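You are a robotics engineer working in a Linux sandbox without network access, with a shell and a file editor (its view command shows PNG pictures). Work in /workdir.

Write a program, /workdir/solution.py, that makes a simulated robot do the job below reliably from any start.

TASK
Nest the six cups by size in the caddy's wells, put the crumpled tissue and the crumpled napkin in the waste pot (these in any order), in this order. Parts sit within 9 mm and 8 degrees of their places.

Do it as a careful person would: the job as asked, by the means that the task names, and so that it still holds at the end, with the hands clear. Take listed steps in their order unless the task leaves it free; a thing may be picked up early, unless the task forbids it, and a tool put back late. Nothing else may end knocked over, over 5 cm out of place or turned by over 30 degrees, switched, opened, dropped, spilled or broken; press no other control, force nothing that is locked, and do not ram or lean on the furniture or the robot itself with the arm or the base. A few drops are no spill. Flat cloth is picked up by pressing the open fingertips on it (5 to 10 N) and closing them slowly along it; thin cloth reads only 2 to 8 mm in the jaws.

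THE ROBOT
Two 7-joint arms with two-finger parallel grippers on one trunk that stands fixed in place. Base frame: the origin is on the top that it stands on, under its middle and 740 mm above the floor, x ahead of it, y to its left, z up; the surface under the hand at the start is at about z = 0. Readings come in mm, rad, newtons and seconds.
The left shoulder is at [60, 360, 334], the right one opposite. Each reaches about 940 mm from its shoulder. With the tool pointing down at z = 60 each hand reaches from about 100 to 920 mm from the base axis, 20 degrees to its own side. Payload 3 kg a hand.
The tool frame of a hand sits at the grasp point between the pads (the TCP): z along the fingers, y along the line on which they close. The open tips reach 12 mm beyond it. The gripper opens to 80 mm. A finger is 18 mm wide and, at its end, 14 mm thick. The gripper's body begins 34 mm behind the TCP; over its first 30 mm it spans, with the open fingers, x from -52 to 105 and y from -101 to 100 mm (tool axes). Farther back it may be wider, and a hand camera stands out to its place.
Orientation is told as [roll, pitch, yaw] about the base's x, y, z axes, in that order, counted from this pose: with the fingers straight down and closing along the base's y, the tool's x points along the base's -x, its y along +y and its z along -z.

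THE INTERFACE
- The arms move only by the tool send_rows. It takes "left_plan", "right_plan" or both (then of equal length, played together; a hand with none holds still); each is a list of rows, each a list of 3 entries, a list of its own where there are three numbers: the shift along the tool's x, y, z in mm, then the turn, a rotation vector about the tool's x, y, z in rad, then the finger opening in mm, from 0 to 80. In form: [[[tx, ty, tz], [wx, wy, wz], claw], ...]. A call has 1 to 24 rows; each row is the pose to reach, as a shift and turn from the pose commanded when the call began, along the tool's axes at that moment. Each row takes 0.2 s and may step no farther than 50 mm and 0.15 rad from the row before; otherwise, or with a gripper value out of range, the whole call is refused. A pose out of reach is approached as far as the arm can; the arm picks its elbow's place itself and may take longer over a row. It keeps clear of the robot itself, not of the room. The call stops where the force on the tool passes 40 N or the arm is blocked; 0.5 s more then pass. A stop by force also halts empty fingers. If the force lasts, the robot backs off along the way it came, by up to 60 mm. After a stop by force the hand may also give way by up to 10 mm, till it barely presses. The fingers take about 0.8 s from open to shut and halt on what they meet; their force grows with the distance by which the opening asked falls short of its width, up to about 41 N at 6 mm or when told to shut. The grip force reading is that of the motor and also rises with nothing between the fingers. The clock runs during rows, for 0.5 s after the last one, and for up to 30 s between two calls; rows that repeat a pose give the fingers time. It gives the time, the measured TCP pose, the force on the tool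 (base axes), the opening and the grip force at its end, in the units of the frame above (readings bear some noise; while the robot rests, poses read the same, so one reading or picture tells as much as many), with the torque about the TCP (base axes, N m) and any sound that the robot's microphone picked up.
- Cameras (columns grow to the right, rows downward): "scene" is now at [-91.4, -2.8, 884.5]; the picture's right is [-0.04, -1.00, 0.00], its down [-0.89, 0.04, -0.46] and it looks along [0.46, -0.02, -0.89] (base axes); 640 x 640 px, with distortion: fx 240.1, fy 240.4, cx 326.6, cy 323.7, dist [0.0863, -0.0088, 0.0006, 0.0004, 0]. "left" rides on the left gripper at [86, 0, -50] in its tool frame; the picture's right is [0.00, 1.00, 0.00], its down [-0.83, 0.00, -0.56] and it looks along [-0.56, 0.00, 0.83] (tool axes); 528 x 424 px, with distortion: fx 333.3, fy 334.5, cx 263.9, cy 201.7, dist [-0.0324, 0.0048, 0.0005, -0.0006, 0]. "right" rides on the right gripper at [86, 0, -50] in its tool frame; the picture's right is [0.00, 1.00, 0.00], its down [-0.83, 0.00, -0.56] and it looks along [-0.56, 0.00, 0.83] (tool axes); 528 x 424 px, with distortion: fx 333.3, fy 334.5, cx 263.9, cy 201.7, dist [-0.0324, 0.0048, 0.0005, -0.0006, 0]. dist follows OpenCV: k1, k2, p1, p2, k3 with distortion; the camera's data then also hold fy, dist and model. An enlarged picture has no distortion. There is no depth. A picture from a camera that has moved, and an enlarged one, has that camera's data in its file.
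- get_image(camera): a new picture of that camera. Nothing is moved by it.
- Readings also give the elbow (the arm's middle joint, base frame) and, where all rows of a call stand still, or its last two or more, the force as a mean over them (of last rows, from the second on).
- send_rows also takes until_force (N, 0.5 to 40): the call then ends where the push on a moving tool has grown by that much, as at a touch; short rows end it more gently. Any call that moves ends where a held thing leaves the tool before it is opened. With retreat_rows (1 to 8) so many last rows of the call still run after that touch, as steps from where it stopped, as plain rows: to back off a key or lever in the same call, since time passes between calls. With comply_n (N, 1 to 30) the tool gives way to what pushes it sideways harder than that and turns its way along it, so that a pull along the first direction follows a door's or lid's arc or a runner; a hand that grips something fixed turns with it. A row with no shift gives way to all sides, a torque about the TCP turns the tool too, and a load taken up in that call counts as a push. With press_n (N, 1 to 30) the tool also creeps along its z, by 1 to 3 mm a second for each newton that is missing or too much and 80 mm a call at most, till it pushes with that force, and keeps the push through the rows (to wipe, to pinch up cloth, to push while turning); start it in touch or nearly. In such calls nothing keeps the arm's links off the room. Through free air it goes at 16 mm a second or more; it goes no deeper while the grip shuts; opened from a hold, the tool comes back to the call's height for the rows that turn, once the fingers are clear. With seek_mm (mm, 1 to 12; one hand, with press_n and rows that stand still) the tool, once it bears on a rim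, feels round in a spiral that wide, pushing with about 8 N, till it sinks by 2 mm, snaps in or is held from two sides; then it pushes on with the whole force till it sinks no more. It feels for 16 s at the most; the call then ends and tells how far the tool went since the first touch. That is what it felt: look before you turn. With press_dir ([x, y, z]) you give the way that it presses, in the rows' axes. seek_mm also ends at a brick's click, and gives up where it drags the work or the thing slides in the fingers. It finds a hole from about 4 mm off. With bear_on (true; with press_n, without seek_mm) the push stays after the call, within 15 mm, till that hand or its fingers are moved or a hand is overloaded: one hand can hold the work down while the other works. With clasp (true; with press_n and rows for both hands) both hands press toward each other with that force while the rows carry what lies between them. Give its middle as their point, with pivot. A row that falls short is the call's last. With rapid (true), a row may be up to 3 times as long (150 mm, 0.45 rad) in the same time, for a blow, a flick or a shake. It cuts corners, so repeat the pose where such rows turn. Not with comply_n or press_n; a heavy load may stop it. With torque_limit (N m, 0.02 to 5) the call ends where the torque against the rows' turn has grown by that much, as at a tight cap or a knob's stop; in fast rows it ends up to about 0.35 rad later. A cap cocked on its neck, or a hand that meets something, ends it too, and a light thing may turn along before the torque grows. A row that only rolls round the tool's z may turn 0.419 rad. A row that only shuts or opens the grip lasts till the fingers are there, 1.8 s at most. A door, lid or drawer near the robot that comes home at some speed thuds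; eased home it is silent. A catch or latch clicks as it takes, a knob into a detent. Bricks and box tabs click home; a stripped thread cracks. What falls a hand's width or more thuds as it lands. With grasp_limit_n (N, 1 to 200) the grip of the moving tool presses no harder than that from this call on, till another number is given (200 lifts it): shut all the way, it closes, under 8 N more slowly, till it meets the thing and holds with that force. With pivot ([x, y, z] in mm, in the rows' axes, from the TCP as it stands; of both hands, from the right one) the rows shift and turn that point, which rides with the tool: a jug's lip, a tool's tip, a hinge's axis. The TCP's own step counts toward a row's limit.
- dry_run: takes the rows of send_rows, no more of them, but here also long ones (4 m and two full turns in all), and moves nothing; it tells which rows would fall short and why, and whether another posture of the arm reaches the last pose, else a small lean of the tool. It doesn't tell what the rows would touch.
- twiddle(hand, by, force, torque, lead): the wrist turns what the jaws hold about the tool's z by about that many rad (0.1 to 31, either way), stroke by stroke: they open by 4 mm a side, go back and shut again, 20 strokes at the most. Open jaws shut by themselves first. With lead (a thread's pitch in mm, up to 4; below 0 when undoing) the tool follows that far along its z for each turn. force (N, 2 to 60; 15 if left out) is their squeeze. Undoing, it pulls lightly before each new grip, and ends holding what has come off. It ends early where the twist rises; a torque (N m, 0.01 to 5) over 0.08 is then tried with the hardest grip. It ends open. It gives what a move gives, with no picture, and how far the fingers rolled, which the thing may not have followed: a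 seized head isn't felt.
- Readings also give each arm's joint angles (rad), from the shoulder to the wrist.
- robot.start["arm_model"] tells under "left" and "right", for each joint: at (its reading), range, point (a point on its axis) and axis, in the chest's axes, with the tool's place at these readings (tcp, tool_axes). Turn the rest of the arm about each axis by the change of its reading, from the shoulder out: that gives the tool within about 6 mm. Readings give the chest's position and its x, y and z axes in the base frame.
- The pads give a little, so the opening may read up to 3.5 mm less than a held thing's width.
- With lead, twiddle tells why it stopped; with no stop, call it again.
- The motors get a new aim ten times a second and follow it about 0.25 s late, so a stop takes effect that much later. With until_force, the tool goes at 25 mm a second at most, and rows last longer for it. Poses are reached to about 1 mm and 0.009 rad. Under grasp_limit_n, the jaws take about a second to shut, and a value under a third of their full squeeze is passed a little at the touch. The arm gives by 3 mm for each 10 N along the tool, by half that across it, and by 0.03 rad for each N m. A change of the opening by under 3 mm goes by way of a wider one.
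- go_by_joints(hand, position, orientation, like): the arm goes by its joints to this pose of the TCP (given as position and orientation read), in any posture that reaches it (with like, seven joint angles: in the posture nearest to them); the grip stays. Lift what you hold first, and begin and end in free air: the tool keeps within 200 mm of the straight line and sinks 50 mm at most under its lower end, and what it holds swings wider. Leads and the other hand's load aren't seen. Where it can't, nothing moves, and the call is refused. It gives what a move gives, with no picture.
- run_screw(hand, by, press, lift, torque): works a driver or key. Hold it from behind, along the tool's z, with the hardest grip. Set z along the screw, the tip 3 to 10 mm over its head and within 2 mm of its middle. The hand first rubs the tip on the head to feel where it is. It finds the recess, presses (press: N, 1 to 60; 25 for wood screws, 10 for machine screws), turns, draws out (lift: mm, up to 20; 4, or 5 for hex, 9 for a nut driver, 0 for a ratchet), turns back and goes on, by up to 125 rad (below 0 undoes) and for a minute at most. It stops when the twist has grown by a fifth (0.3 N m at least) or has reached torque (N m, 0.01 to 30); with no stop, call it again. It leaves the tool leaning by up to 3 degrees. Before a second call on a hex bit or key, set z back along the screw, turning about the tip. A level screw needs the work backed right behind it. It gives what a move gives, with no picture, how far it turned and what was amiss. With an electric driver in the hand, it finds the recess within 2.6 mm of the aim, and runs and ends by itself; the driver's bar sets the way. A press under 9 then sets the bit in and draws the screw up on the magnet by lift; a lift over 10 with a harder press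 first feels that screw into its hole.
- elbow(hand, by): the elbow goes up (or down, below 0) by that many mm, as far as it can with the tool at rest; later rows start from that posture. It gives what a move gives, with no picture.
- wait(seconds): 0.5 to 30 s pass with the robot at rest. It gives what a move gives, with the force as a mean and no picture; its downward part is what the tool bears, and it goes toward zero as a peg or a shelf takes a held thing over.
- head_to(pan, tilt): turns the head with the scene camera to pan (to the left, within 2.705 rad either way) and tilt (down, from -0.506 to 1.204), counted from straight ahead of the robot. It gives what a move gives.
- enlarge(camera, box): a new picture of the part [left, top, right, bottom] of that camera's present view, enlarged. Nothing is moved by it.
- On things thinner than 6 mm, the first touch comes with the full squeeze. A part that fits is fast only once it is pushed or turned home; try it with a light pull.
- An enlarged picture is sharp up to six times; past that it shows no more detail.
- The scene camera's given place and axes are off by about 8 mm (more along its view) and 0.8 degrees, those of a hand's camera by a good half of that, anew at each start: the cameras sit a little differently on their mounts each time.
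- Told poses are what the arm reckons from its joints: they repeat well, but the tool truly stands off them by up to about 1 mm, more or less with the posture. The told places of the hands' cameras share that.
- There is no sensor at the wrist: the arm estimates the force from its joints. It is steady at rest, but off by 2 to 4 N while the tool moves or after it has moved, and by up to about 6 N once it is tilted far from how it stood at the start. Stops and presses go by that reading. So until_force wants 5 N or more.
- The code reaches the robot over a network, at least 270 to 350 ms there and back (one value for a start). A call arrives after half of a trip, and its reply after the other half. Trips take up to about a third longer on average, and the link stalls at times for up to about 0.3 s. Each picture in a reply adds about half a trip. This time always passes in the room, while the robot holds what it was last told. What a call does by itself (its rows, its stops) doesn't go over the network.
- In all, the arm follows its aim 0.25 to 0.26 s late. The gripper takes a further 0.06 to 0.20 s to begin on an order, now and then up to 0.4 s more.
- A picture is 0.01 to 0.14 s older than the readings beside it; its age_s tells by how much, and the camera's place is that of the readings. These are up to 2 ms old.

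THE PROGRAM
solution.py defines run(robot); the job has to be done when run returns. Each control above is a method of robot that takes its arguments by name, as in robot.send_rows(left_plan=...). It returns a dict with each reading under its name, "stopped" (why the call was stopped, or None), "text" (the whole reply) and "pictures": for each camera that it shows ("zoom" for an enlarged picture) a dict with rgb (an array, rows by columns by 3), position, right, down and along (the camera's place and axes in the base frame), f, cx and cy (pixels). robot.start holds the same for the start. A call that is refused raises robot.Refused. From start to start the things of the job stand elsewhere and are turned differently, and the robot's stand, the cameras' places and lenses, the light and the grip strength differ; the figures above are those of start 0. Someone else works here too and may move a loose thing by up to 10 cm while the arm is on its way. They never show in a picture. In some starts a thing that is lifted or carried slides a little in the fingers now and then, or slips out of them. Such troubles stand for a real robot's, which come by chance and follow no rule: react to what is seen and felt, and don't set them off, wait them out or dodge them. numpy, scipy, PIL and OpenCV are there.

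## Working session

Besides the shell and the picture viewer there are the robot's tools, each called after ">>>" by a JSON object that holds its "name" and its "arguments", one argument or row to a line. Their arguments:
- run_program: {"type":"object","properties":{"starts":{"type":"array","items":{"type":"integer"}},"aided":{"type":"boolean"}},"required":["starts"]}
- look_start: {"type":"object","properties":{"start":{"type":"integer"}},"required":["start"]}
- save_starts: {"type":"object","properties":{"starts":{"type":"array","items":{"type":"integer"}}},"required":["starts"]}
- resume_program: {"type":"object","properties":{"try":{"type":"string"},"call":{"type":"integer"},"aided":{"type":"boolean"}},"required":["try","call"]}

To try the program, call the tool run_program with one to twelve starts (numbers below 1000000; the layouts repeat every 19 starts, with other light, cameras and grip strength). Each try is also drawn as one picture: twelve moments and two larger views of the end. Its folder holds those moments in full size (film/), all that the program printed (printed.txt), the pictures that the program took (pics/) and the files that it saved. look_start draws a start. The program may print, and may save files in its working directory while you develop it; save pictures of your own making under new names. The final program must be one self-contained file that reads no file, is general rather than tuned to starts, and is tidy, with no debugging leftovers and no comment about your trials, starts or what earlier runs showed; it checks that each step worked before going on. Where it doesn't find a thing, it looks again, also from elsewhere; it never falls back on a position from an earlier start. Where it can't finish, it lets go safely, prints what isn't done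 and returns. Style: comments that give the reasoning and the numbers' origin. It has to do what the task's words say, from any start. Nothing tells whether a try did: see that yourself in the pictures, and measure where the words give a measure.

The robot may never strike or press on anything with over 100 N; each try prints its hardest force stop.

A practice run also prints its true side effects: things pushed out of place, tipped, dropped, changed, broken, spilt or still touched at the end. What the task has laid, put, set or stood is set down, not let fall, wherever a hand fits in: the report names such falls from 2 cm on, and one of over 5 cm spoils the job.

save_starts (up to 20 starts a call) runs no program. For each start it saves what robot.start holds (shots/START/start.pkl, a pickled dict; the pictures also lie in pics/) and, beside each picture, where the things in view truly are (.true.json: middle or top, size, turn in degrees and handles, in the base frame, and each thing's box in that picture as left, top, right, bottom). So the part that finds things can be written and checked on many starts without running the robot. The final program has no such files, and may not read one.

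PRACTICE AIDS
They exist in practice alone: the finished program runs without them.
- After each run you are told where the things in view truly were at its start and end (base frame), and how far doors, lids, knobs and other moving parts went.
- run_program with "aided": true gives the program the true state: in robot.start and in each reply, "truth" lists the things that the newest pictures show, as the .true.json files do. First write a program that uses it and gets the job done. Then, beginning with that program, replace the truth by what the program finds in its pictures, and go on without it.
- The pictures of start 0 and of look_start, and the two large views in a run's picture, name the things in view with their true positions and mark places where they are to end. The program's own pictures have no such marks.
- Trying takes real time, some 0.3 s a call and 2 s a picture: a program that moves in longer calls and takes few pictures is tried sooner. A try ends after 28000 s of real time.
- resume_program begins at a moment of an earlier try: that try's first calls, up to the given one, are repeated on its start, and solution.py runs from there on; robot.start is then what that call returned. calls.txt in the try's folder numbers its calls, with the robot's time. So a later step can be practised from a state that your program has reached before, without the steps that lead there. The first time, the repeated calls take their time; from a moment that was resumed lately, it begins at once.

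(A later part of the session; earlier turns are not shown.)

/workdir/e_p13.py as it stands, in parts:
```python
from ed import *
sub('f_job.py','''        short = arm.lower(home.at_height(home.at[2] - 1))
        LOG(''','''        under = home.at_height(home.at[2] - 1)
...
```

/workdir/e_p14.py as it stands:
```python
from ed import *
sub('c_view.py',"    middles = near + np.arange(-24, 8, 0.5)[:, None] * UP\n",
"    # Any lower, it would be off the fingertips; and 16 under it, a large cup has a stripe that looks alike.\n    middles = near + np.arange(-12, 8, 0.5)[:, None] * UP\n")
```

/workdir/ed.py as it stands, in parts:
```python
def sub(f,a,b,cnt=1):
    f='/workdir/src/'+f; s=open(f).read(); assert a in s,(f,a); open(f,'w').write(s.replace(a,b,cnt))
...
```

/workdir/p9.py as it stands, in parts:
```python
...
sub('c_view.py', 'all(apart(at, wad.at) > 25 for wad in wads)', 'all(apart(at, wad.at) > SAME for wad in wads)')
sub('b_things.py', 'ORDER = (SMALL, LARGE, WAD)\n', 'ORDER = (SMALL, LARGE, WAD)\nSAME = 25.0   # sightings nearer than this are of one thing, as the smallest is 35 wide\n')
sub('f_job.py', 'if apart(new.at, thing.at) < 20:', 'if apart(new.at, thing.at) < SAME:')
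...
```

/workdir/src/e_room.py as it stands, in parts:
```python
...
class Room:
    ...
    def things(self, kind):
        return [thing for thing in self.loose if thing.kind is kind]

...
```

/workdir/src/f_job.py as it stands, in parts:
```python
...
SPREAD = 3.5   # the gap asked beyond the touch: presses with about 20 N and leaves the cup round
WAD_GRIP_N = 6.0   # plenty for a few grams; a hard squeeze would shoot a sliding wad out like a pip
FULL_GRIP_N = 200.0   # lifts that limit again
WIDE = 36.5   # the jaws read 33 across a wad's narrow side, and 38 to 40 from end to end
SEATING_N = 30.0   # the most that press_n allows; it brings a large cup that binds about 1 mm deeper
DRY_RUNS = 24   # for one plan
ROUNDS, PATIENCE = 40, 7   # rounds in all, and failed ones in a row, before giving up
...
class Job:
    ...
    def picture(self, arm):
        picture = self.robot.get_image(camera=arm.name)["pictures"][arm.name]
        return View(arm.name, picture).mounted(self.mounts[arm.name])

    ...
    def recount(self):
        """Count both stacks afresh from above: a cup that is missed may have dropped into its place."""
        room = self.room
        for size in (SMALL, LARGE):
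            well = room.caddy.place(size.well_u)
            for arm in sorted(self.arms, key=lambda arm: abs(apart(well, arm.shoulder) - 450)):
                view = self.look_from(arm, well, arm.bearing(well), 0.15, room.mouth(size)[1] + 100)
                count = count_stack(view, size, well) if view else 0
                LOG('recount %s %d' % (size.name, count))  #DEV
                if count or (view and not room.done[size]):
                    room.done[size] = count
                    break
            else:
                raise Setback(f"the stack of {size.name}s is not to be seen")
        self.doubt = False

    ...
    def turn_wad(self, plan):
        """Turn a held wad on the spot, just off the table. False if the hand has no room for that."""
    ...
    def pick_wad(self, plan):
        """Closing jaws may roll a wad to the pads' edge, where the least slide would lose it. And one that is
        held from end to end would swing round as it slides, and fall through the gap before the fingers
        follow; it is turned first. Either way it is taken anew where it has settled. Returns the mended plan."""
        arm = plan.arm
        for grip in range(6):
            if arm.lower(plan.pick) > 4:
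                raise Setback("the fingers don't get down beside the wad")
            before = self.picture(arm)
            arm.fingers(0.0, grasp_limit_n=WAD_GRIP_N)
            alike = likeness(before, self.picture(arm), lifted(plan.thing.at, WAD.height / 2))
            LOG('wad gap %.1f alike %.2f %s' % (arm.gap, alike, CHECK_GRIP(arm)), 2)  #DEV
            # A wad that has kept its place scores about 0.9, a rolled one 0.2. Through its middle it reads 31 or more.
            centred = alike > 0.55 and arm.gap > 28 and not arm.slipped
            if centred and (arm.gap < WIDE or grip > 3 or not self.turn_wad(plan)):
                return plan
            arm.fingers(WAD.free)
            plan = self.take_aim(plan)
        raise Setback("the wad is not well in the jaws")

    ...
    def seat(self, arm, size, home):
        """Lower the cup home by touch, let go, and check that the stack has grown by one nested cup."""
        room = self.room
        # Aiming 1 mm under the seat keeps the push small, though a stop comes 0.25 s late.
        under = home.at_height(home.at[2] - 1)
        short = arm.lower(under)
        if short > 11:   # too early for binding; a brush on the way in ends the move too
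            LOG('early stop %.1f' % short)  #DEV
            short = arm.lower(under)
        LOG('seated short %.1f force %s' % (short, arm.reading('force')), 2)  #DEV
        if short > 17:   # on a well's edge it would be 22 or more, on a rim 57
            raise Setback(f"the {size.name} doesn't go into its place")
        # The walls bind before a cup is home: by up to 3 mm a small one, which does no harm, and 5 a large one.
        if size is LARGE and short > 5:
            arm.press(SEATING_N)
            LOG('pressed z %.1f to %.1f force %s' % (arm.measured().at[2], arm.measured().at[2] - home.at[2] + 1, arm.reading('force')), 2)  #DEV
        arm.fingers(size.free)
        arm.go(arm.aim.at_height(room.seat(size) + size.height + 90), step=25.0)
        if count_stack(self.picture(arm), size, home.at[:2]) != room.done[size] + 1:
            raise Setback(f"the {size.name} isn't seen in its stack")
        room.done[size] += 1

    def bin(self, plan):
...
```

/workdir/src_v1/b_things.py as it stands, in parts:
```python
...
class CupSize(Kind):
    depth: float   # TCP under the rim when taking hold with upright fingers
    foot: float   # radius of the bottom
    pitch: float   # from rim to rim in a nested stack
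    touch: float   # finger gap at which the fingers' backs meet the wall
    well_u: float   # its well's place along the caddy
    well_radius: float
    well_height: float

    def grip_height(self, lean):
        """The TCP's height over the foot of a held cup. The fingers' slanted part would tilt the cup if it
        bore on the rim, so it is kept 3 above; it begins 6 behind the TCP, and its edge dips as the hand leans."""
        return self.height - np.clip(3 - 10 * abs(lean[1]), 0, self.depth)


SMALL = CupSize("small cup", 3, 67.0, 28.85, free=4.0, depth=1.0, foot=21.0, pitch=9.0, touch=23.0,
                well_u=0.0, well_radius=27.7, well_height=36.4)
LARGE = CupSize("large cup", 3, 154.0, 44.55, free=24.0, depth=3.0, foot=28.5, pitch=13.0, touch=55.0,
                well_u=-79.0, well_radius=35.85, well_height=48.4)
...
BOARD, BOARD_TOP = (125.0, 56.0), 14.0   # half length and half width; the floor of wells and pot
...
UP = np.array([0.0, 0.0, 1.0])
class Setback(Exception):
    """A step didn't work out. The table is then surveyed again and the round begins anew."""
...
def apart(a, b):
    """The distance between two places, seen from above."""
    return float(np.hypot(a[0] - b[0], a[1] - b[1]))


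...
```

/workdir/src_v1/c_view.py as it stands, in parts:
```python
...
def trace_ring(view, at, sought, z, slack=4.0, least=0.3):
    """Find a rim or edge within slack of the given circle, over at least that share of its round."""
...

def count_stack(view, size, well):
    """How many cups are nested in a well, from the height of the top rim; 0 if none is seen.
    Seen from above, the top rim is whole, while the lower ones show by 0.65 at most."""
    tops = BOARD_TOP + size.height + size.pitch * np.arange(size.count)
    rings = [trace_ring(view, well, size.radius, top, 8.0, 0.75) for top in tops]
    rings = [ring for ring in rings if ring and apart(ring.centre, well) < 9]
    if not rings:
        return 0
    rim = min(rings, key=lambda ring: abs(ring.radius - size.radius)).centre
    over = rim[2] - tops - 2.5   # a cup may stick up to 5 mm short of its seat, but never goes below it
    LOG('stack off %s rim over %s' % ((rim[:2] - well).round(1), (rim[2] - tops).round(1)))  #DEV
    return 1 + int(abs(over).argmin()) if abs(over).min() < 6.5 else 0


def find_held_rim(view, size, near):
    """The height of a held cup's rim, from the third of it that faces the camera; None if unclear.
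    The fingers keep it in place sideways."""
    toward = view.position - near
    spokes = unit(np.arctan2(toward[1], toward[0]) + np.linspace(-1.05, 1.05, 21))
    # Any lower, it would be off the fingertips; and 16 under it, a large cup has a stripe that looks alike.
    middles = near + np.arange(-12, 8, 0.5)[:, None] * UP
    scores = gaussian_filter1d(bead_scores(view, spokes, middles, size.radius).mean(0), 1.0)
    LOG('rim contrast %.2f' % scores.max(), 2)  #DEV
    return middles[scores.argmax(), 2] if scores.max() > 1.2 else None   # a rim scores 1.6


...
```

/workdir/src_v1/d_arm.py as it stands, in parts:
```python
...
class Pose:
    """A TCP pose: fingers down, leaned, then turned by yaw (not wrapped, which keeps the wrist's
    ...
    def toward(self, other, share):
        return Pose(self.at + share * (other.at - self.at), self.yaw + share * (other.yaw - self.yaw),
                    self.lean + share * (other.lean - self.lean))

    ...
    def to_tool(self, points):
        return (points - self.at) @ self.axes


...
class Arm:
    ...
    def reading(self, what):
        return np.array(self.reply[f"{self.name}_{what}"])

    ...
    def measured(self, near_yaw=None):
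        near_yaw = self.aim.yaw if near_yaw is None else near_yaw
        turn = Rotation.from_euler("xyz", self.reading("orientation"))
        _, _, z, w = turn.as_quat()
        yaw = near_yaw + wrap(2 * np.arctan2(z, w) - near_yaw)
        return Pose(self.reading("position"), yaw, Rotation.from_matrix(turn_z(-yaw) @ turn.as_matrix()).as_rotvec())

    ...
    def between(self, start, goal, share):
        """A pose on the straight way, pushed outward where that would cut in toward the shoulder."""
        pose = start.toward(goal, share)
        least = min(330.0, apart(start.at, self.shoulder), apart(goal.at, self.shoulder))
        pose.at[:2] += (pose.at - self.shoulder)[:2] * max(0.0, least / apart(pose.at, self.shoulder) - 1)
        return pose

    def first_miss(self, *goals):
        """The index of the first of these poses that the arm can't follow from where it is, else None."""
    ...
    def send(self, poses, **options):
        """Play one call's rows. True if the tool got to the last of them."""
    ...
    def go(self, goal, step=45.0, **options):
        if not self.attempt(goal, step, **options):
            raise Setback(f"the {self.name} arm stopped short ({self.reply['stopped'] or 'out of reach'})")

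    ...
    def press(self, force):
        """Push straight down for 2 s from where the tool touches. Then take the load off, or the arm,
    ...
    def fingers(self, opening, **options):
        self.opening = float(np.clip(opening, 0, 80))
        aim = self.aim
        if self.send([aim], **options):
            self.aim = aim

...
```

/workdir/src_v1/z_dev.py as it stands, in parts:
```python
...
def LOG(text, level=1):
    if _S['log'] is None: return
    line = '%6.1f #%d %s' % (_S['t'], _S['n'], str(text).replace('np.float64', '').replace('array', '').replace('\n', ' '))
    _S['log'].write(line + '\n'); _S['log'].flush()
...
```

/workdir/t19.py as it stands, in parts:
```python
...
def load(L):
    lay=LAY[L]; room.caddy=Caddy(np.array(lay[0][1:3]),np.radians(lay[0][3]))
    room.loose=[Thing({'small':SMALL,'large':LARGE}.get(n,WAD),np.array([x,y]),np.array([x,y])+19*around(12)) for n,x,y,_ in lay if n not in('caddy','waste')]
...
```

```bash
cd /workdir && rm -rf src_p16 && cp -r src src_p16 && cat ed.py && cat > p16.py <<'EOF'
from ed import *
between('d_arm.py', '    def press(self, force):', '        rest = self.measured()\n', '''    def press(self, force, twist):
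        """Push straight down from where the tool touches, and twist to and fro twice under that load. Then take
        the load off, or the arm, which gives by 0.3 mm a newton, would spring down once the fingers let go."""
        start = self.aim
        ends = sorted((Pose(start.at, start.yaw + turn, start.lean) for turn in (twist, -twist)), key=self.strain)
        end = next((end for end in ends if self.first_miss(end) is None), start)
        shares = np.interp(range(24), (3, 8, 13, 18, 23), (0, 1, 0, 1, 0))   # the push takes four rows to build up
        self.send([start.toward(end, share) for share in shares],
                  press_n=force, press_dir=start.to_tool(start.at - UP).tolist())
        LOG('twist %.2f' % (end.yaw - start.yaw))  #DEV
''')
EOF
python3 p16.py; sed -n '/def press/,/def fingers/p' src/d_arm.py
```

```text
def sub(f,a,b,cnt=1):
    f='/workdir/src/'+f; s=open(f).read(); assert a in s,(f,a); open(f,'w').write(s.replace(a,b,cnt))
def between(f,a,b,new):
    f='/workdir/src/'+f; s=open(f).read(); i=s.index(a); j=s.index(b,i); open(f,'w').write(s[:i]+new+s[j:])
    def press(self, force, twist):
        """Push straight down from where the tool touches, and twist to and fro twice under that load. Then take
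        the load off, or the arm, which gives by 0.3 mm a newton, would spring down once the fingers let go."""
        start = self.aim
        ends = sorted((Pose(start.at, start.yaw + turn, start.lean) for turn in (twist, -twist)), key=self.strain)
        end = next((end for end in ends if self.first_miss(end) is None), start)
        shares = np.interp(range(24), (3, 8, 13, 18, 23), (0, 1, 0, 1, 0))   # the push takes four rows to build up
        self.send([start.toward(end, share) for share in shares],
                  press_n=force, press_dir=start.to_tool(start.at - UP).tolist())
        LOG('twist %.2f' % (end.yaw - start.yaw))  #DEV
        rest = self.measured()
        LOG('under load z %.1f force %s' % (rest.at[2], self.reading("force")))  #DEV
        self.aim = rest.at_height(rest.at[2] - 0.3 * self.reading("force")[2])
        self.attempt(rest)

    def fingers(self, opening, **options):
```

```bash
cd /workdir && cat > p17.py <<'EOF'
from ed import *
sub('b_things.py', '''    pitch: float   # from rim to rim in a nested stack
''', '''    pitch: float   # from rim to rim in a nested stack
    binding: float   # how far short of that the walls may bind
''')
sub('b_things.py', '''pitch=9.0, touch=23.0,''', '''pitch=9.0, binding=1.5, touch=23.0,''')
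sub('b_things.py', '''pitch=13.0, touch=55.0,''', '''pitch=12.0, binding=6.0, touch=55.0,''')
between('c_view.py', 'def count_stack(', 'def find_held_rim', '''def count_stack(view, size, well, likely):
    """How many cups are nested in a well, from the height of the top rim; 0 if none is seen. Two that bind
    stand nearly as high as three that don't; the likely count decides then.
    Seen from above, the top rim is whole, while the lower ones show by 0.65 at most."""
    tops = BOARD_TOP + size.height + size.pitch * np.arange(size.count)
    rings = [trace_ring(view, well, size.radius, top, 8.0, 0.75) for top in tops]
    rings = [ring for ring in rings if ring and apart(ring.centre, well) < 9]
    if not rings:
        return 0
    rim = min(rings, key=lambda ring: abs(ring.radius - size.radius)).centre
    LOG('stack off %s rim over %s' % ((rim[:2] - well).round(1), (rim[2] - tops).round(1)))  #DEV
    # The height reads 1 too much, give or take 2; twice that scatter is allowed for, and a little more.
    counts = [under + 1 for under, top in enumerate(tops) if -4 < rim[2] - top < 6 + under * size.binding]
    return min(counts, key=lambda count: abs(count - likely), default=0)


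''')
sub('f_job.py', "count = count_stack(view, size, well) if view else 0", "count = count_stack(view, size, well, size.count - len(room.things(size))) if view else 0")
sub('f_job.py', '''        if count_stack(self.picture(arm), size, home.at[:2]) != room.done[size] + 1:
            raise Setback(f"the {size.name} isn't seen in its stack")
        room.done[size] += 1
''', '''        count = room.done[size] + 1
        if count_stack(self.picture(arm), size, home.at[:2], count) != count:
            raise Setback(f"the {size.name} isn't seen in its stack")
        room.done[size] = count
''')
sub('f_job.py', '''        # The walls bind before a cup is home: by up to 3 mm a small one, which does no harm, and 5 a large one.
        if size is LARGE and short > 5:
            arm.press(SEATING_N)
''', '''        # Two large cups that bind would use up the 9 mm that the job allows; small ones stay well within them.
        if size is LARGE and room.done[size]:
            arm.press(SEATING_N, SEATING_TWIST)
''')
sub('f_job.py', '''SEATING_N = 30.0   # the most that press_n allows; it brings a large cup that binds about 1 mm deeper
''', '''SEATING_N = 27.0   # firm, yet well under the 40 N stop; a light push only turns the whole stack in its well
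SEATING_TWIST = 0.3   # walls bind on their facets, which a twist of this much under load rubs into line
''')
sub('f_job.py', '''WAD_GRIP_N = 6.0   # plenty for a few grams; a hard squeeze would shoot a sliding wad out like a pip
''', '''SETTLING_N = 15.0   # a squeeze that brings a wad onto its flat sides
CARRYING_N = 6.0   # plenty for a few grams; a hard squeeze would shoot a sliding wad out like a pip
''')
sub('f_job.py', "WIDE = 36.5   #", "WIDE = 35.5   #")
sub('f_job.py', "arm.fingers(0.0, grasp_limit_n=WAD_GRIP_N)", "arm.fingers(0.0, grasp_limit_n=SETTLING_N)")
sub('f_job.py', '''not self.turn_wad(plan)):
                return plan
''', '''not self.turn_wad(plan)):
                arm.fingers(0.0, grasp_limit_n=CARRYING_N)
                LOG('eased gap %.1f force %s' % (arm.gap, arm.reading('finger_force')))  #DEV
                return plan
''')
EOF
python3 p17.py && python3 build.py
```

```text
1592 lines
```

>>> {"name": "run_program", "arguments": {
  "starts": [30028,30026,409,30013,30007,30001,30002,30003,30004,30005,30006,30008]
}}

```text
start 30028: the program ran to its end; ended at 658 s after 350 calls; force stops 0; side effects: none; picture: runs/086_start30028/film.png
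truly, at the start (base frame, mm): cup caddy middle [263.0, 58.0, 35.0], turned -88.0 degrees; small used cup middle [272.0, -240.0, 34.0], turned -179.0 degrees; small used cup middle [413.0, 139.0, 34.0], turned -71.0 degrees; small used cup middle [408.0, -85.0, 34.0], turned 35.0 degrees; large used cup middle [229.0, 326.0, 78.0], turned -122.0 degrees; large used cup middle [471.0, 273.0, 78.0], turned -89.0 degrees; large used cup middle [392.0, -212.0, 78.0], turned 92.0 degrees; crumpled tissue middle [258.0, -335.0, 14.0], turned 167.0 degrees; waste pot top [266.0, -23.0, 14.0], turned -88.0 degrees; crumpled napkin middle [360.0, 298.0, 12.0], turned 111.0 degrees
truly, at the end (base frame, mm): cup caddy middle [263.0, 58.0, 35.0], turned -88.0 degrees; small used cup middle [261.0, 58.0, 68.0], turned 121.0 degrees; small used cup middle [261.0, 58.0, 48.0], turned -72.0 degrees; large used cup middle [260.0, 137.0, 118.0], turned -117.0 degrees; large used cup middle [260.0, 137.0, 104.0], turned -63.0 degrees; large used cup middle [260.0, 137.0, 92.0], turned 89.0 degrees; crumpled tissue middle [264.0, -6.0, 34.0], turned 47.0 degrees; waste pot top [266.0, -23.0, 14.0], turned -88.0 degrees; crumpled napkin middle [268.0, -40.0, 26.0], turned 70.0 degrees
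The job is done.

start 30026: the program ran to its end; ended at 640 s after 329 calls; force stops 0; side effects: none; picture: runs/086_start30026/film.png
truly, at the start (base frame, mm): cup caddy middle [321.0, -12.0, 35.0], turned 64.0 degrees; small used cup middle [122.0, -90.0, 34.0], turned 176.0 degrees; small used cup middle [513.0, 49.0, 34.0], turned -127.0 degrees; small used cup middle [486.0, -134.0, 34.0], turned 34.0 degrees; large used cup middle [106.0, 141.0, 78.0], turned -134.0 degrees; large used cup middle [577.0, 172.0, 78.0], turned 170.0 degrees; large used cup middle [332.0, -246.0, 78.0], turned 146.0 degrees; crumpled tissue middle [456.0, -302.0, 14.0], turned 78.0 degrees; waste pot top [357.0, 61.0, 14.0], turned 64.0 degrees; crumpled napkin middle [314.0, 346.0, 12.0], turned -117.0 degrees
truly, at the end (base frame, mm): cup caddy middle [321.0, -12.0, 35.0], turned 64.0 degrees; small used cup middle [319.0, -12.0, 70.0], turned 162.0 degrees; small used cup middle [319.0, -12.0, 59.0], turned -121.0 degrees; small used cup middle [319.0, -12.0, 48.0], turned 44.0 degrees; large used cup middle [286.0, -82.0, 115.0], turned -163.0 degrees; large used cup middle [286.0, -82.0, 92.0], turned 161.0 degrees; large used cup middle [286.0, -82.0, 103.0], turned 143.0 degrees; crumpled tissue middle [365.0, 74.0, 28.0], turned 37.0 degrees; waste pot top [357.0, 61.0, 14.0], turned 64.0 degrees; crumpled napkin middle [344.0, 49.0, 31.0], turned 103.0 degrees
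The job is done.

start 409: the program ran to its end; ended at 749 s after 399 calls; force stops 0; side effects: none; picture: runs/086_start409/film.png
truly, at the start (base frame, mm): cup caddy middle [366.0, -40.0, 35.0], turned -87.0 degrees; small used cup middle [343.0, -313.0, 34.0], turned 10.0 degrees; small used cup middle [552.0, 0.0, 34.0], turned 81.0 degrees; small used cup middle [542.0, -96.0, 34.0], turned 168.0 degrees; large used cup middle [206.0, 187.0, 78.0], turned 51.0 degrees; large used cup middle [544.0, 176.0, 78.0], turned -158.0 degrees; large used cup middle [471.0, -281.0, 78.0], turned 58.0 degrees; crumpled tissue middle [211.0, -308.0, 14.0], turned -74.0 degrees; waste pot top [370.0, -121.0, 14.0], turned -87.0 degrees; crumpled napkin middle [405.0, 281.0, 12.0], turned -145.0 degrees
truly, at the end (base frame, mm): cup caddy middle [366.0, -40.0, 35.0], turned -87.0 degrees; small used cup middle [365.0, -42.0, 69.0], turned 43.0 degrees; small used cup middle [365.0, -42.0, 59.0], turned 76.0 degrees; small used cup middle [365.0, -42.0, 48.0], turned 171.0 degrees; large used cup middle [363.0, 38.0, 120.0], turned 68.0 degrees; large used cup middle [363.0, 38.0, 109.0], turned -156.0 degrees; large used cup middle [363.0, 38.0, 92.0], turned 50.0 degrees; crumpled tissue middle [372.0, -101.0, 33.0], turned -104.0 degrees; waste pot top [370.0, -121.0, 14.0], turned -87.0 degrees; crumpled napkin middle [372.0, -134.0, 26.0], turned 98.0 degrees
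Setback: the fingers don't get down beside the wad.
Setback: the fingers don't get down beside the wad.
The job is done.

start 30013: the program ran to its end; ended at 692 s after 392 calls; force stops 0; side effects: none; picture: runs/086_start30013/film.png
truly, at the start (base frame, mm): cup caddy middle [260.0, -37.0, 35.0], turned 42.0 degrees; small used cup middle [182.0, -237.0, 34.0], turned 68.0 degrees; small used cup middle [600.0, 14.0, 34.0], turned 149.0 degrees; small used cup middle [478.0, 11.0, 34.0], turned -113.0 degrees; large used cup middle [195.0, 250.0, 78.0], turned 151.0 degrees; large used cup middle [346.0, 178.0, 78.0], turned -163.0 degrees; large used cup middle [363.0, -316.0, 78.0], turned 149.0 degrees; crumpled tissue middle [232.0, -329.0, 14.0], turned -153.0 degrees; waste pot top [319.0, 17.0, 14.0], turned 42.0 degrees; crumpled napkin middle [426.0, 335.0, 12.0], turned -103.0 degrees
truly, at the end (base frame, mm): cup caddy middle [260.0, -37.0, 35.0], turned 43.0 degrees; small used cup middle [259.0, -39.0, 68.0], turned 73.0 degrees; small used cup middle [259.0, -39.0, 59.0], turned 145.0 degrees; small used cup middle [259.0, -39.0, 48.0], turned -120.0 degrees; large used cup middle [202.0, -91.0, 118.0], turned 173.0 degrees; large used cup middle [202.0, -91.0, 92.0], turned 139.0 degrees; large used cup middle [202.0, -91.0, 103.0], turned -167.0 degrees; crumpled tissue middle [305.0, 2.0, 35.0], turned -177.0 degrees; waste pot top [319.0, 17.0, 14.0], turned 43.0 degrees; crumpled napkin middle [328.0, 25.0, 26.0], turned -126.0 degrees
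Setback: the small cup is no longer where it was.
The job is done.

start 30007: the program ran to its end; ended at 651 s after 324 calls; force stops 0; side effects: none; picture: runs/086_start30007/film.png
truly, at the start (base frame, mm): cup caddy middle [321.0, -12.0, 35.0], turned 64.0 degrees; small used cup middle [122.0, -90.0, 34.0], turned 176.0 degrees; small used cup middle [513.0, 49.0, 34.0], turned -127.0 degrees; small used cup middle [486.0, -134.0, 34.0], turned 34.0 degrees; large used cup middle [106.0, 141.0, 78.0], turned -134.0 degrees; large used cup middle [577.0, 172.0, 78.0], turned 170.0 degrees; large used cup middle [332.0, -246.0, 78.0], turned 146.0 degrees; crumpled tissue middle [456.0, -303.0, 14.0], turned 78.0 degrees; waste pot top [357.0, 60.0, 14.0], turned 64.0 degrees; crumpled napkin middle [314.0, 345.0, 12.0], turned -117.0 degrees
truly, at the end (base frame, mm): cup caddy middle [321.0, -12.0, 35.0], turned 64.0 degrees; small used cup middle [321.0, -12.0, 66.0], turned 162.0 degrees; small used cup middle [321.0, -12.0, 57.0], turned -126.0 degrees; small used cup middle [321.0, -12.0, 48.0], turned 36.0 degrees; large used cup middle [287.0, -82.0, 121.0], turned -163.0 degrees; large used cup middle [287.0, -82.0, 92.0], turned 169.0 degrees; large used cup middle [287.0, -82.0, 108.0], turned 145.0 degrees; crumpled tissue middle [361.0, 74.0, 28.0], turned 54.0 degrees; waste pot top [357.0, 60.0, 14.0], turned 64.0 degrees; crumpled napkin middle [351.0, 42.0, 30.0], turned 17.0 degrees
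The job is done.

start 30001: the program ran to its end; ended at 644 s after 337 calls; force stops 0; side effects: none; picture: runs/086_start30001/film.png
truly, at the start (base frame, mm): cup caddy middle [268.0, 17.0, 35.0], turned -105.0 degrees; small used cup middle [232.0, -232.0, 34.0], turned 120.0 degrees; small used cup middle [483.0, 203.0, 34.0], turned -9.0 degrees; small used cup middle [417.0, -82.0, 34.0], turned -69.0 degrees; large used cup middle [273.0, 249.0, 78.0], turned 168.0 degrees; large used cup middle [445.0, 329.0, 78.0], turned 38.0 degrees; large used cup middle [427.0, -258.0, 78.0], turned -11.0 degrees; crumpled tissue middle [282.0, -323.0, 14.0], turned 74.0 degrees; waste pot top [247.0, -61.0, 14.0], turned -105.0 degrees; crumpled napkin middle [263.0, 416.0, 12.0], turned -51.0 degrees
truly, at the end (base frame, mm): cup caddy middle [268.0, 17.0, 35.0], turned -105.0 degrees; small used cup middle [268.0, 18.0, 67.0], turned 119.0 degrees; small used cup middle [268.0, 18.0, 57.0], turned -62.0 degrees; small used cup middle [268.0, 18.0, 48.0], turned -62.0 degrees; large used cup middle [287.0, 94.0, 120.0], turned 169.0 degrees; large used cup middle [287.0, 94.0, 106.0], turned 41.0 degrees; large used cup middle [287.0, 94.0, 92.0], turned -11.0 degrees; crumpled tissue middle [251.0, -44.0, 30.0], turned 69.0 degrees; waste pot top [248.0, -61.0, 14.0], turned -105.0 degrees; crumpled napkin middle [244.0, -80.0, 26.0], turned -164.0 degrees
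Setback: the large cup is no longer where it was.
The job is done.

start 30002: the program ran to its end; ended at 749 s after 406 calls; force stops 0; side effects: none; picture: runs/086_start30002/film.png
truly, at the start (base frame, mm): cup caddy middle [325.0, -100.0, 35.0], turned -90.0 degrees; small used cup middle [167.0, -220.0, 34.0], turned 20.0 degrees; small used cup middle [591.0, -97.0, 34.0], turned 71.0 degrees; small used cup middle [444.0, -240.0, 34.0], turned -76.0 degrees; large used cup middle [163.0, 124.0, 78.0], turned -160.0 degrees; large used cup middle [533.0, 105.0, 78.0], turned 142.0 degrees; large used cup middle [340.0, -310.0, 78.0], turned -84.0 degrees; crumpled tissue middle [310.0, -413.0, 14.0], turned 25.0 degrees; waste pot top [325.0, -181.0, 14.0], turned -90.0 degrees; crumpled napkin middle [298.0, 326.0, 12.0], turned 133.0 degrees
truly, at the end (base frame, mm): cup caddy middle [326.0, -100.0, 35.0], turned -90.0 degrees; small used cup middle [326.0, -98.0, 68.0], turned -89.0 degrees; small used cup middle [326.0, -98.0, 48.0], turned 68.0 degrees; small used cup middle [326.0, -98.0, 57.0], turned -76.0 degrees; large used cup middle [326.0, -21.0, 119.0], turned 155.0 degrees; large used cup middle [326.0, -21.0, 92.0], turned 140.0 degrees; large used cup middle [326.0, -21.0, 104.0], turned -40.0 degrees; crumpled tissue middle [314.0, -164.0, 31.0], turned -123.0 degrees; waste pot top [325.0, -181.0, 14.0], turned -90.0 degrees; crumpled napkin middle [326.0, -196.0, 26.0], turned 37.0 degrees
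The job is done.

start 30003: the program ran to its end; ended at 629 s after 312 calls; force stops 0; side effects: none; picture: runs/086_start30003/film.png
truly, at the start (base frame, mm): cup caddy middle [314.0, -122.0, 35.0], turned -94.0 degrees; small used cup middle [191.0, -242.0, 34.0], turned -31.0 degrees; small used cup middle [532.0, -53.0, 34.0], turned 80.0 degrees; small used cup middle [442.0, -85.0, 34.0], turned -173.0 degrees; large used cup middle [209.0, 155.0, 78.0], turned 44.0 degrees; large used cup middle [475.0, 122.0, 78.0], turned 106.0 degrees; large used cup middle [488.0, -292.0, 78.0], turned 83.0 degrees; crumpled tissue middle [352.0, -359.0, 14.0], turned -58.0 degrees; waste pot top [307.0, -203.0, 14.0], turned -94.0 degrees; crumpled napkin middle [388.0, 287.0, 12.0], turned -100.0 degrees
truly, at the end (base frame, mm): cup caddy middle [314.0, -122.0, 35.0], turned -94.0 degrees; small used cup middle [315.0, -121.0, 66.0], turned -31.0 degrees; small used cup middle [315.0, -121.0, 57.0], turned 77.0 degrees; small used cup middle [315.0, -121.0, 48.0], turned -175.0 degrees; large used cup middle [319.0, -43.0, 118.0], turned 14.0 degrees; large used cup middle [319.0, -43.0, 104.0], turned 105.0 degrees; large used cup middle [319.0, -43.0, 92.0], turned 87.0 degrees; crumpled tissue middle [305.0, -182.0, 33.0], turned 62.0 degrees; waste pot top [307.0, -203.0, 14.0], turned -94.0 degrees; crumpled napkin middle [306.0, -215.0, 26.0], turned -89.0 degrees
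The job is done.

start 30004: the program ran to its end; ended at 692 s after 355 calls; force stops 0; side effects: none; picture: runs/086_start30004/film.png
truly, at the start (base frame, mm): cup caddy middle [278.0, -61.0, 35.0], turned -103.0 degrees; small used cup middle [356.0, -318.0, 34.0], turned 103.0 degrees; small used cup middle [419.0, -111.0, 34.0], turned 69.0 degrees; small used cup middle [525.0, -75.0, 34.0], turned -83.0 degrees; large used cup middle [130.0, 159.0, 78.0], turned -41.0 degrees; large used cup middle [473.0, 106.0, 78.0], turned -110.0 degrees; large used cup middle [502.0, -288.0, 78.0], turned -4.0 degrees; crumpled tissue middle [263.0, -433.0, 14.0], turned 112.0 degrees; waste pot top [260.0, -140.0, 14.0], turned -103.0 degrees; crumpled napkin middle [401.0, 310.0, 12.0], turned 35.0 degrees
truly, at the end (base frame, mm): cup caddy middle [278.0, -61.0, 35.0], turned -103.0 degrees; small used cup middle [279.0, -60.0, 67.0], turned 118.0 degrees; small used cup middle [279.0, -60.0, 48.0], turned 66.0 degrees; small used cup middle [279.0, -60.0, 58.0], turned -80.0 degrees; large used cup middle [295.0, 16.0, 116.0], turned -56.0 degrees; large used cup middle [295.0, 16.0, 92.0], turned -110.0 degrees; large used cup middle [295.0, 16.0, 104.0], turned -2.0 degrees; crumpled tissue middle [260.0, -121.0, 35.0], turned -85.0 degrees; waste pot top [260.0, -140.0, 14.0], turned -103.0 degrees; crumpled napkin middle [256.0, -157.0, 26.0], turned -100.0 degrees
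Setback: the large cup is no longer where it was.
The job is done.

start 30005: the program ran to its end; ended at 741 s after 383 calls; force stops 0; side effects: none; picture: runs/086_start30005/film.png
truly, at the start (base frame, mm): cup caddy middle [312.0, -26.0, 35.0], turned -114.0 degrees; small used cup middle [111.0, -125.0, 34.0], turned 1.0 degrees; small used cup middle [557.0, -3.0, 34.0], turned -108.0 degrees; small used cup middle [513.0, -135.0, 34.0], turned 75.0 degrees; large used cup middle [132.0, 98.0, 78.0], turned 74.0 degrees; large used cup middle [502.0, 182.0, 78.0], turned -177.0 degrees; large used cup middle [394.0, -298.0, 78.0], turned -29.0 degrees; crumpled tissue middle [256.0, -205.0, 14.0], turned -140.0 degrees; waste pot top [279.0, -100.0, 14.0], turned -114.0 degrees; crumpled napkin middle [233.0, 301.0, 12.0], turned -124.0 degrees
truly, at the end (base frame, mm): cup caddy middle [312.0, -26.0, 35.0], turned -114.0 degrees; small used cup middle [313.0, -25.0, 67.0], turned 1.0 degrees; small used cup middle [313.0, -25.0, 57.0], turned -104.0 degrees; small used cup middle [313.0, -25.0, 48.0], turned 76.0 degrees; large used cup middle [344.0, 47.0, 104.0], turned 78.0 degrees; large used cup middle [344.0, 47.0, 92.0], turned -174.0 degrees; large used cup middle [344.0, 47.0, 116.0], turned -30.0 degrees; crumpled tissue middle [290.0, -85.0, 35.0], turned -115.0 degrees; waste pot top [279.0, -100.0, 14.0], turned -114.0 degrees; crumpled napkin middle [271.0, -116.0, 26.0], turned -159.0 degrees
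Setback: the paper wad is no longer where it was.
The job is done.

start 30006: the program ran to its end; ended at 729 s after 379 calls; force stops 0; side effects: none; picture: runs/086_start30006/film.png
truly, at the start (base frame, mm): cup caddy middle [186.0, -82.0, 35.0], turned -176.0 degrees; small used cup middle [110.0, -220.0, 34.0], turned 123.0 degrees; small used cup middle [388.0, -30.0, 34.0], turned -132.0 degrees; small used cup middle [459.0, -134.0, 34.0], turned 111.0 degrees; large used cup middle [294.0, 131.0, 78.0], turned -64.0 degrees; large used cup middle [484.0, 158.0, 78.0], turned 151.0 degrees; large used cup middle [354.0, -257.0, 78.0], turned 164.0 degrees; crumpled tissue middle [210.0, -266.0, 14.0], turned 164.0 degrees; waste pot top [105.0, -87.0, 14.0], turned -176.0 degrees; crumpled napkin middle [215.0, 268.0, 12.0], turned 54.0 degrees
truly, at the end (base frame, mm): cup caddy middle [186.0, -82.0, 35.0], turned -176.0 degrees; small used cup middle [187.0, -83.0, 70.0], turned -28.0 degrees; small used cup middle [187.0, -83.0, 48.0], turned -133.0 degrees; small used cup middle [187.0, -83.0, 60.0], turned 112.0 degrees; large used cup middle [265.0, -77.0, 121.0], turned -64.0 degrees; large used cup middle [265.0, -77.0, 92.0], turned 151.0 degrees; large used cup middle [265.0, -77.0, 107.0], turned 166.0 degrees; crumpled tissue middle [89.0, -92.0, 29.0], turned 5.0 degrees; waste pot top [105.0, -87.0, 14.0], turned -176.0 degrees; crumpled napkin middle [126.0, -87.0, 32.0], turned 111.0 degrees
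The job is done.

start 30008: the program ran to its end; ended at 642 s after 341 calls; force stops 0; side effects: none; picture: runs/086_start30008/film.png
truly, at the start (base frame, mm): cup caddy middle [283.0, 4.0, 35.0], turned -94.0 degrees; small used cup middle [164.0, -144.0, 34.0], turned -69.0 degrees; small used cup middle [427.0, -52.0, 34.0], turned -99.0 degrees; small used cup middle [531.0, -14.0, 34.0], turned -152.0 degrees; large used cup middle [198.0, 239.0, 78.0], turned -61.0 degrees; large used cup middle [631.0, 148.0, 78.0], turned -40.0 degrees; large used cup middle [434.0, -255.0, 78.0], turned -18.0 degrees; crumpled tissue middle [287.0, -258.0, 14.0], turned -148.0 degrees; waste pot top [277.0, -76.0, 14.0], turned -94.0 degrees; crumpled napkin middle [509.0, 236.0, 12.0], turned 122.0 degrees
truly, at the end (base frame, mm): cup caddy middle [283.0, 4.0, 35.0], turned -94.0 degrees; small used cup middle [284.0, 6.0, 68.0], turned -143.0 degrees; small used cup middle [284.0, 6.0, 48.0], turned -95.0 degrees; small used cup middle [284.0, 6.0, 57.0], turned -149.0 degrees; large used cup middle [288.0, 83.0, 119.0], turned -61.0 degrees; large used cup middle [288.0, 83.0, 104.0], turned -10.0 degrees; large used cup middle [288.0, 83.0, 92.0], turned -26.0 degrees; crumpled tissue middle [274.0, -58.0, 32.0], turned -108.0 degrees; waste pot top [277.0, -76.0, 14.0], turned -94.0 degrees; crumpled napkin middle [278.0, -93.0, 26.0], turned 36.0 degrees
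The job is done.
```

```bash
cd /workdir; for d in runs/086*; do echo == $d; grep -hE "twist|under load|wad gap|eased|turning|STOP|TEXT|Setback|pot gap" $d/log.txt | awk '{$1="";print}' | cut -c1-110; done | head -220; cat runs/086_start30028/printed.txt
```

```text
== runs/086_start30001
 #162 Setback: the large cup is no longer where it was.
 #188 twist 0.30
 #188 under load z 179.6 force [-2.8 2. 28.1]
 #218 twist 0.30
 #218 under load z 194.2 force [ 1.9 -1.8 27.9]
 #239 wad gap 34.2 alike 0.93
 #240 eased gap 34.6 force 7.2
 #251 pot gap 34.6 z 53.1 short 0.5 off [-0.3 -0.3 0.2]
 #275 wad gap 40.6 alike 0.94
 #276 turning wad by 0.70
 #285 wad gap 39.7 alike 0.89
 #286 turning wad by 0.70
 #295 wad gap 39.4 alike 0.92
 #296 turning wad by 0.70
 #305 wad gap 33.3 alike 0.91
 #306 eased gap 33.6 force 8.1
 #319 pot gap 33.6 z 56.9 short 0.5 off [-0.5 0.3 -0.2]
== runs/086_start30002
 #235 twist 0.30
 #235 under load z 178.0 force [-5.7 3.5 25. ]
 #269 twist 0.30
 #269 under load z 191.4 force [-2.3 -3.4 29.7]
 #290 wad gap 34.5 alike 0.94
 #291 eased gap 34.7 force 5.2
 #302 pot gap 34.5 z 52.6 short 0.6 off [-0.2 0.4 -0.7]
 #326 wad gap 39.8 alike 0.93
 #327 turning wad by 0.70
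 #336 wad gap 39.6 alike 0.97
 #337 turning wad by 0.70
 #346 wad gap 39.1 alike 0.96
 #347 turning wad by 0.70
 #356 wad gap 36.1 alike 0.95
 #357 turning wad by 0.70
 #366 wad gap 32.7 alike 0.51
 #374 wad gap 32.7 alike 0.91
 #375 eased gap 32.9 force 5.2
 #386 pot gap 32.9 z 62.4 short -0.6 off [-0.7 -0.4 0.8]
== runs/086_start30003
 #190 twist 0.30
 #190 under load z 179.8 force [-6.8 3.5 28.4]
 #222 twist 0.30
 #222 under load z 191.3 force [-0.7 -6.7 26. ]
 #244 wad gap 32.6 alike 0.89
 #245 eased gap 33.0 force 8.7
 #256 pot gap 33.0 z 53.0 short 0.1 off [0.3 0.4 0.1]
 #281 wad gap 33.3 alike 0.77
 #282 eased gap 33.3 force 8.2
 #294 pot gap 32.6 z 57.2 short -0.2 off [-0.1 0. 0.4]
== runs/086_start30004
 #143 Setback: the large cup is no longer where it was.
 #197 twist 0.30
 #197 under load z 177.2 force [-0.5 -3. 28.2]
 #229 twist 0.30
 #229 under load z 190.9 force [-0.6 5.8 23.2]
 #250 wad gap 33.0 alike 0.90
 #251 eased gap 33.0 force 7.7
 #263 pot gap 33.0 z 53.0 short -0.1 off [-0.6 0.6 -0.1]
 #292 wad gap 39.6 alike 0.95
 #293 turning wad by 0.70
 #302 wad gap 39.4 alike 0.94
 #303 turning wad by 0.70
 #312 wad gap 35.9 alike 0.89
 #313 turning wad by 0.70
 #322 wad gap 33.2 alike 0.73
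 #323 eased gap 33.4 force 8.0
 #335 pot gap 33.4 z 56.9 short 0.4 off [-0.5 0.3 -0.2]
== runs/086_start30005
 #181 twist 0.30
 #181 under load z 178.0 force [-0.5 -1.3 27.9]
 #211 twist 0.30
 #211 under load z 188.7 force [-1.5 -2.3 27.8]
 #236 wad gap 37.0 alike 0.95
 #237 turning wad by 0.70
 #246 wad gap 38.1 alike 0.92
 #247 turning wad by 0.70
 #256 wad gap 35.1 alike 0.93
 #257 eased gap 35.1 force 7.6
 #269 pot gap 35.1 z 53.0 short 0.2 off [-0.3 0. 0.1]
 #298 wad gap 38.5 alike 0.91
 #299 turning wad by -0.70
 #308 wad gap 39.2 alike 0.95
 #309 turning wad by -0.70
 #318 wad gap 40.3 alike 0.93
 #319 turning wad by -0.70
 #324 Setback: the paper wad is no longer where it was.
 #351 wad gap 32.6 alike 0.87
 #352 eased gap 32.6 force 7.8
 #365 pot gap 32.6 z 57.0 short 0.0 off [-0.1 -0.2 0. ]
== runs/086_start30006
 #233 twist 0.30
 #233 under load z 180.0 force [-1.6 4.7 25.2]
 #263 twist 0.30
 #263 under load z 195.5 force [-4.2 -2.9 26.4]
 #292 wad gap 33.4 alike 0.95
 #293 eased gap 33.8 force 6.3
 #305 pot gap 33.8 z 53.0 short -0.1 off [-0.8 -0.6 -0.1]
 #336 wad gap 37.9 alike 0.92
 #337 turning wad by 0.70
 #346 wad gap 35.2 alike 0.92
 #347 eased gap 35.5 force 6.2
 #359 pot gap 34.8 z 62.0 short -0.1 off [-0.1 0.3 0. ]
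== runs/086_start30007
 #182 twist 0.30
 #182 under load z 179.8 force [-2.8 -0.6 25.4]
 #214 twist 0.30
 #214 under load z 196.1 force [-0.8 1.8 26.5]
 #237 wad gap 32.9 alike 0.83
 #238 eased gap 33.1 force 7.8
 #249 pot gap 32.7 z 52.8 short -0.4 off [-0.2 -0.2 -0.5]
 #274 wad gap 36.6 alike 0.95
 #275 turning wad by 0.70
 #284 wad gap 37.5 alike 0.95
 #285 turning wad by 0.70
 #294 wad gap 35.4 alike 0.96
 #295 eased gap 35.6 force 7.9
 #306 pot gap 35.4 z 57.0 short -0.7 off [-0.5 -0.6 0.1]
== runs/086_start30008
 #177 twist 0.30
 #177 under load z 178.9 force [-0.9 4.9 26.9]
 #254 twist 0.30
 #254 under load z 191.8 force [-0.4 -6.3 26.5]
 #274 wad gap 34.6 alike 0.87
 #275 eased gap 34.9 force 7.8
 #286 pot gap 34.6 z 53.0 short -0.3 off [ 0.1 0.3 -0.1]
 #310 wad gap 33.0 alike 0.81
 #311 eased gap 33.2 force 8.1
 #323 pot gap 33.2 z 56.6 short -0.2 off [-0.1 -0.3 -0.7]
== runs/086_start30013
 #136 Setback: the small cup is no longer where it was.
 #221 twist 0.30
 #221 under load z 178.0 force [-3.3 -6. 25.5]
 #298 twist 0.30
 #298 under load z 192.1 force [-1.2 4.3 26.3]
 #319 wad gap 33.2 alike 0.68
 #320 eased gap 33.5 force 7.8
 #331 pot gap 33.5 z 52.9 short -0.1 off [-0.7 0. -0.2]
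 #354 wad gap 32.2 alike 0.34
 #362 wad gap 33.0 alike 0.96
 #363 eased gap 33.0 force 8.3
 #374 pot gap 32.5 z 56.9 short 0.3 off [ 0.1 -0.6 -0.3]
== runs/086_start30026
 #180 twist 0.30
 #180 under load z 175.2 force [-6.9 2.2 27. ]
 #212 twist 0.30
 #212 under load z 189.1 force [-3.9 0.3 25.8]
 #232 wad gap 34.4 alike 0.87
 #233 eased gap 34.8 force 8.0
 #244 pot gap 34.8 z 52.7 short 0.5 off [-0.5 -0.8 -0.6]
 #269 wad gap 36.6 alike 0.95
 #270 turning wad by 0.70
 #279 wad gap 37.6 alike 0.92
 #280 turning wad by 0.70
 #289 wad gap 35.6 alike 0.93
 #290 turning wad by 0.70
 #299 wad gap 33.0 alike 0.90
 #300 eased gap 33.2 force 6.9
 #311 pot gap 32.8 z 57.1 short -0.3 off [0.4 0.5 0.3]
== runs/086_start30028
 #177 twist -0.30
 #177 under load z 178.4 force [-1.1 4.4 27.4]
 #253 twist 0.30
 #253 under load z 192.2 force [-1.6 -4.8 25.6]
 #273 wad gap 36.4 alike 0.94
 #274 turning wad by 0.70
 #283 wad gap 35.3 alike 0.94
 #284 eased gap 35.7 force 7.2
 #295 pot gap 35.7 z 52.9 short -0.2 off [ 0.5 0.3 -0.2]
 #319 wad gap 34.6 alike 0.98
 #320 eased gap 35.0 force 7.5
 #332 pot gap 35.0 z 56.8 short 0.3 off [-0. 0.5 -0.5]
== runs/086_start409
 #178 twist -0.30
 #178 under load z 181.4 force [-6. 3.3 29.8]
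 #210 twist 0.30
 #210 under load z 194.8 force [-4.6 0.5 26.9]
 #231 wad gap 32.9 alike 0.87
 #232 eased gap 33.1 force 8.5
 #243 pot gap 33.1 z 53.0 short 0.3 off [-0.3 -0.1 0. ]
 #268 wad gap 39.8 alike 0.96
 #271 turning wad by 0.35
 #278 Setback: the fingers don't get down beside the wad.
 #303 Setback: the fingers don't get down beside the wad.
 #332 wad gap 36.3 alike 0.95
 #333 turning wad by 0.70
 #342 wad gap 33.3 alike 0.97
 #343 eased gap 33.4 force 7.5
 #366 wad gap 34.0 alike 0.90
 #367 eased gap 34.4 force 8.3
 #378 pot gap 33.4 z 57.0 short -0.1 off [-0.5 -0.4 -0.1]
The job is done.
```

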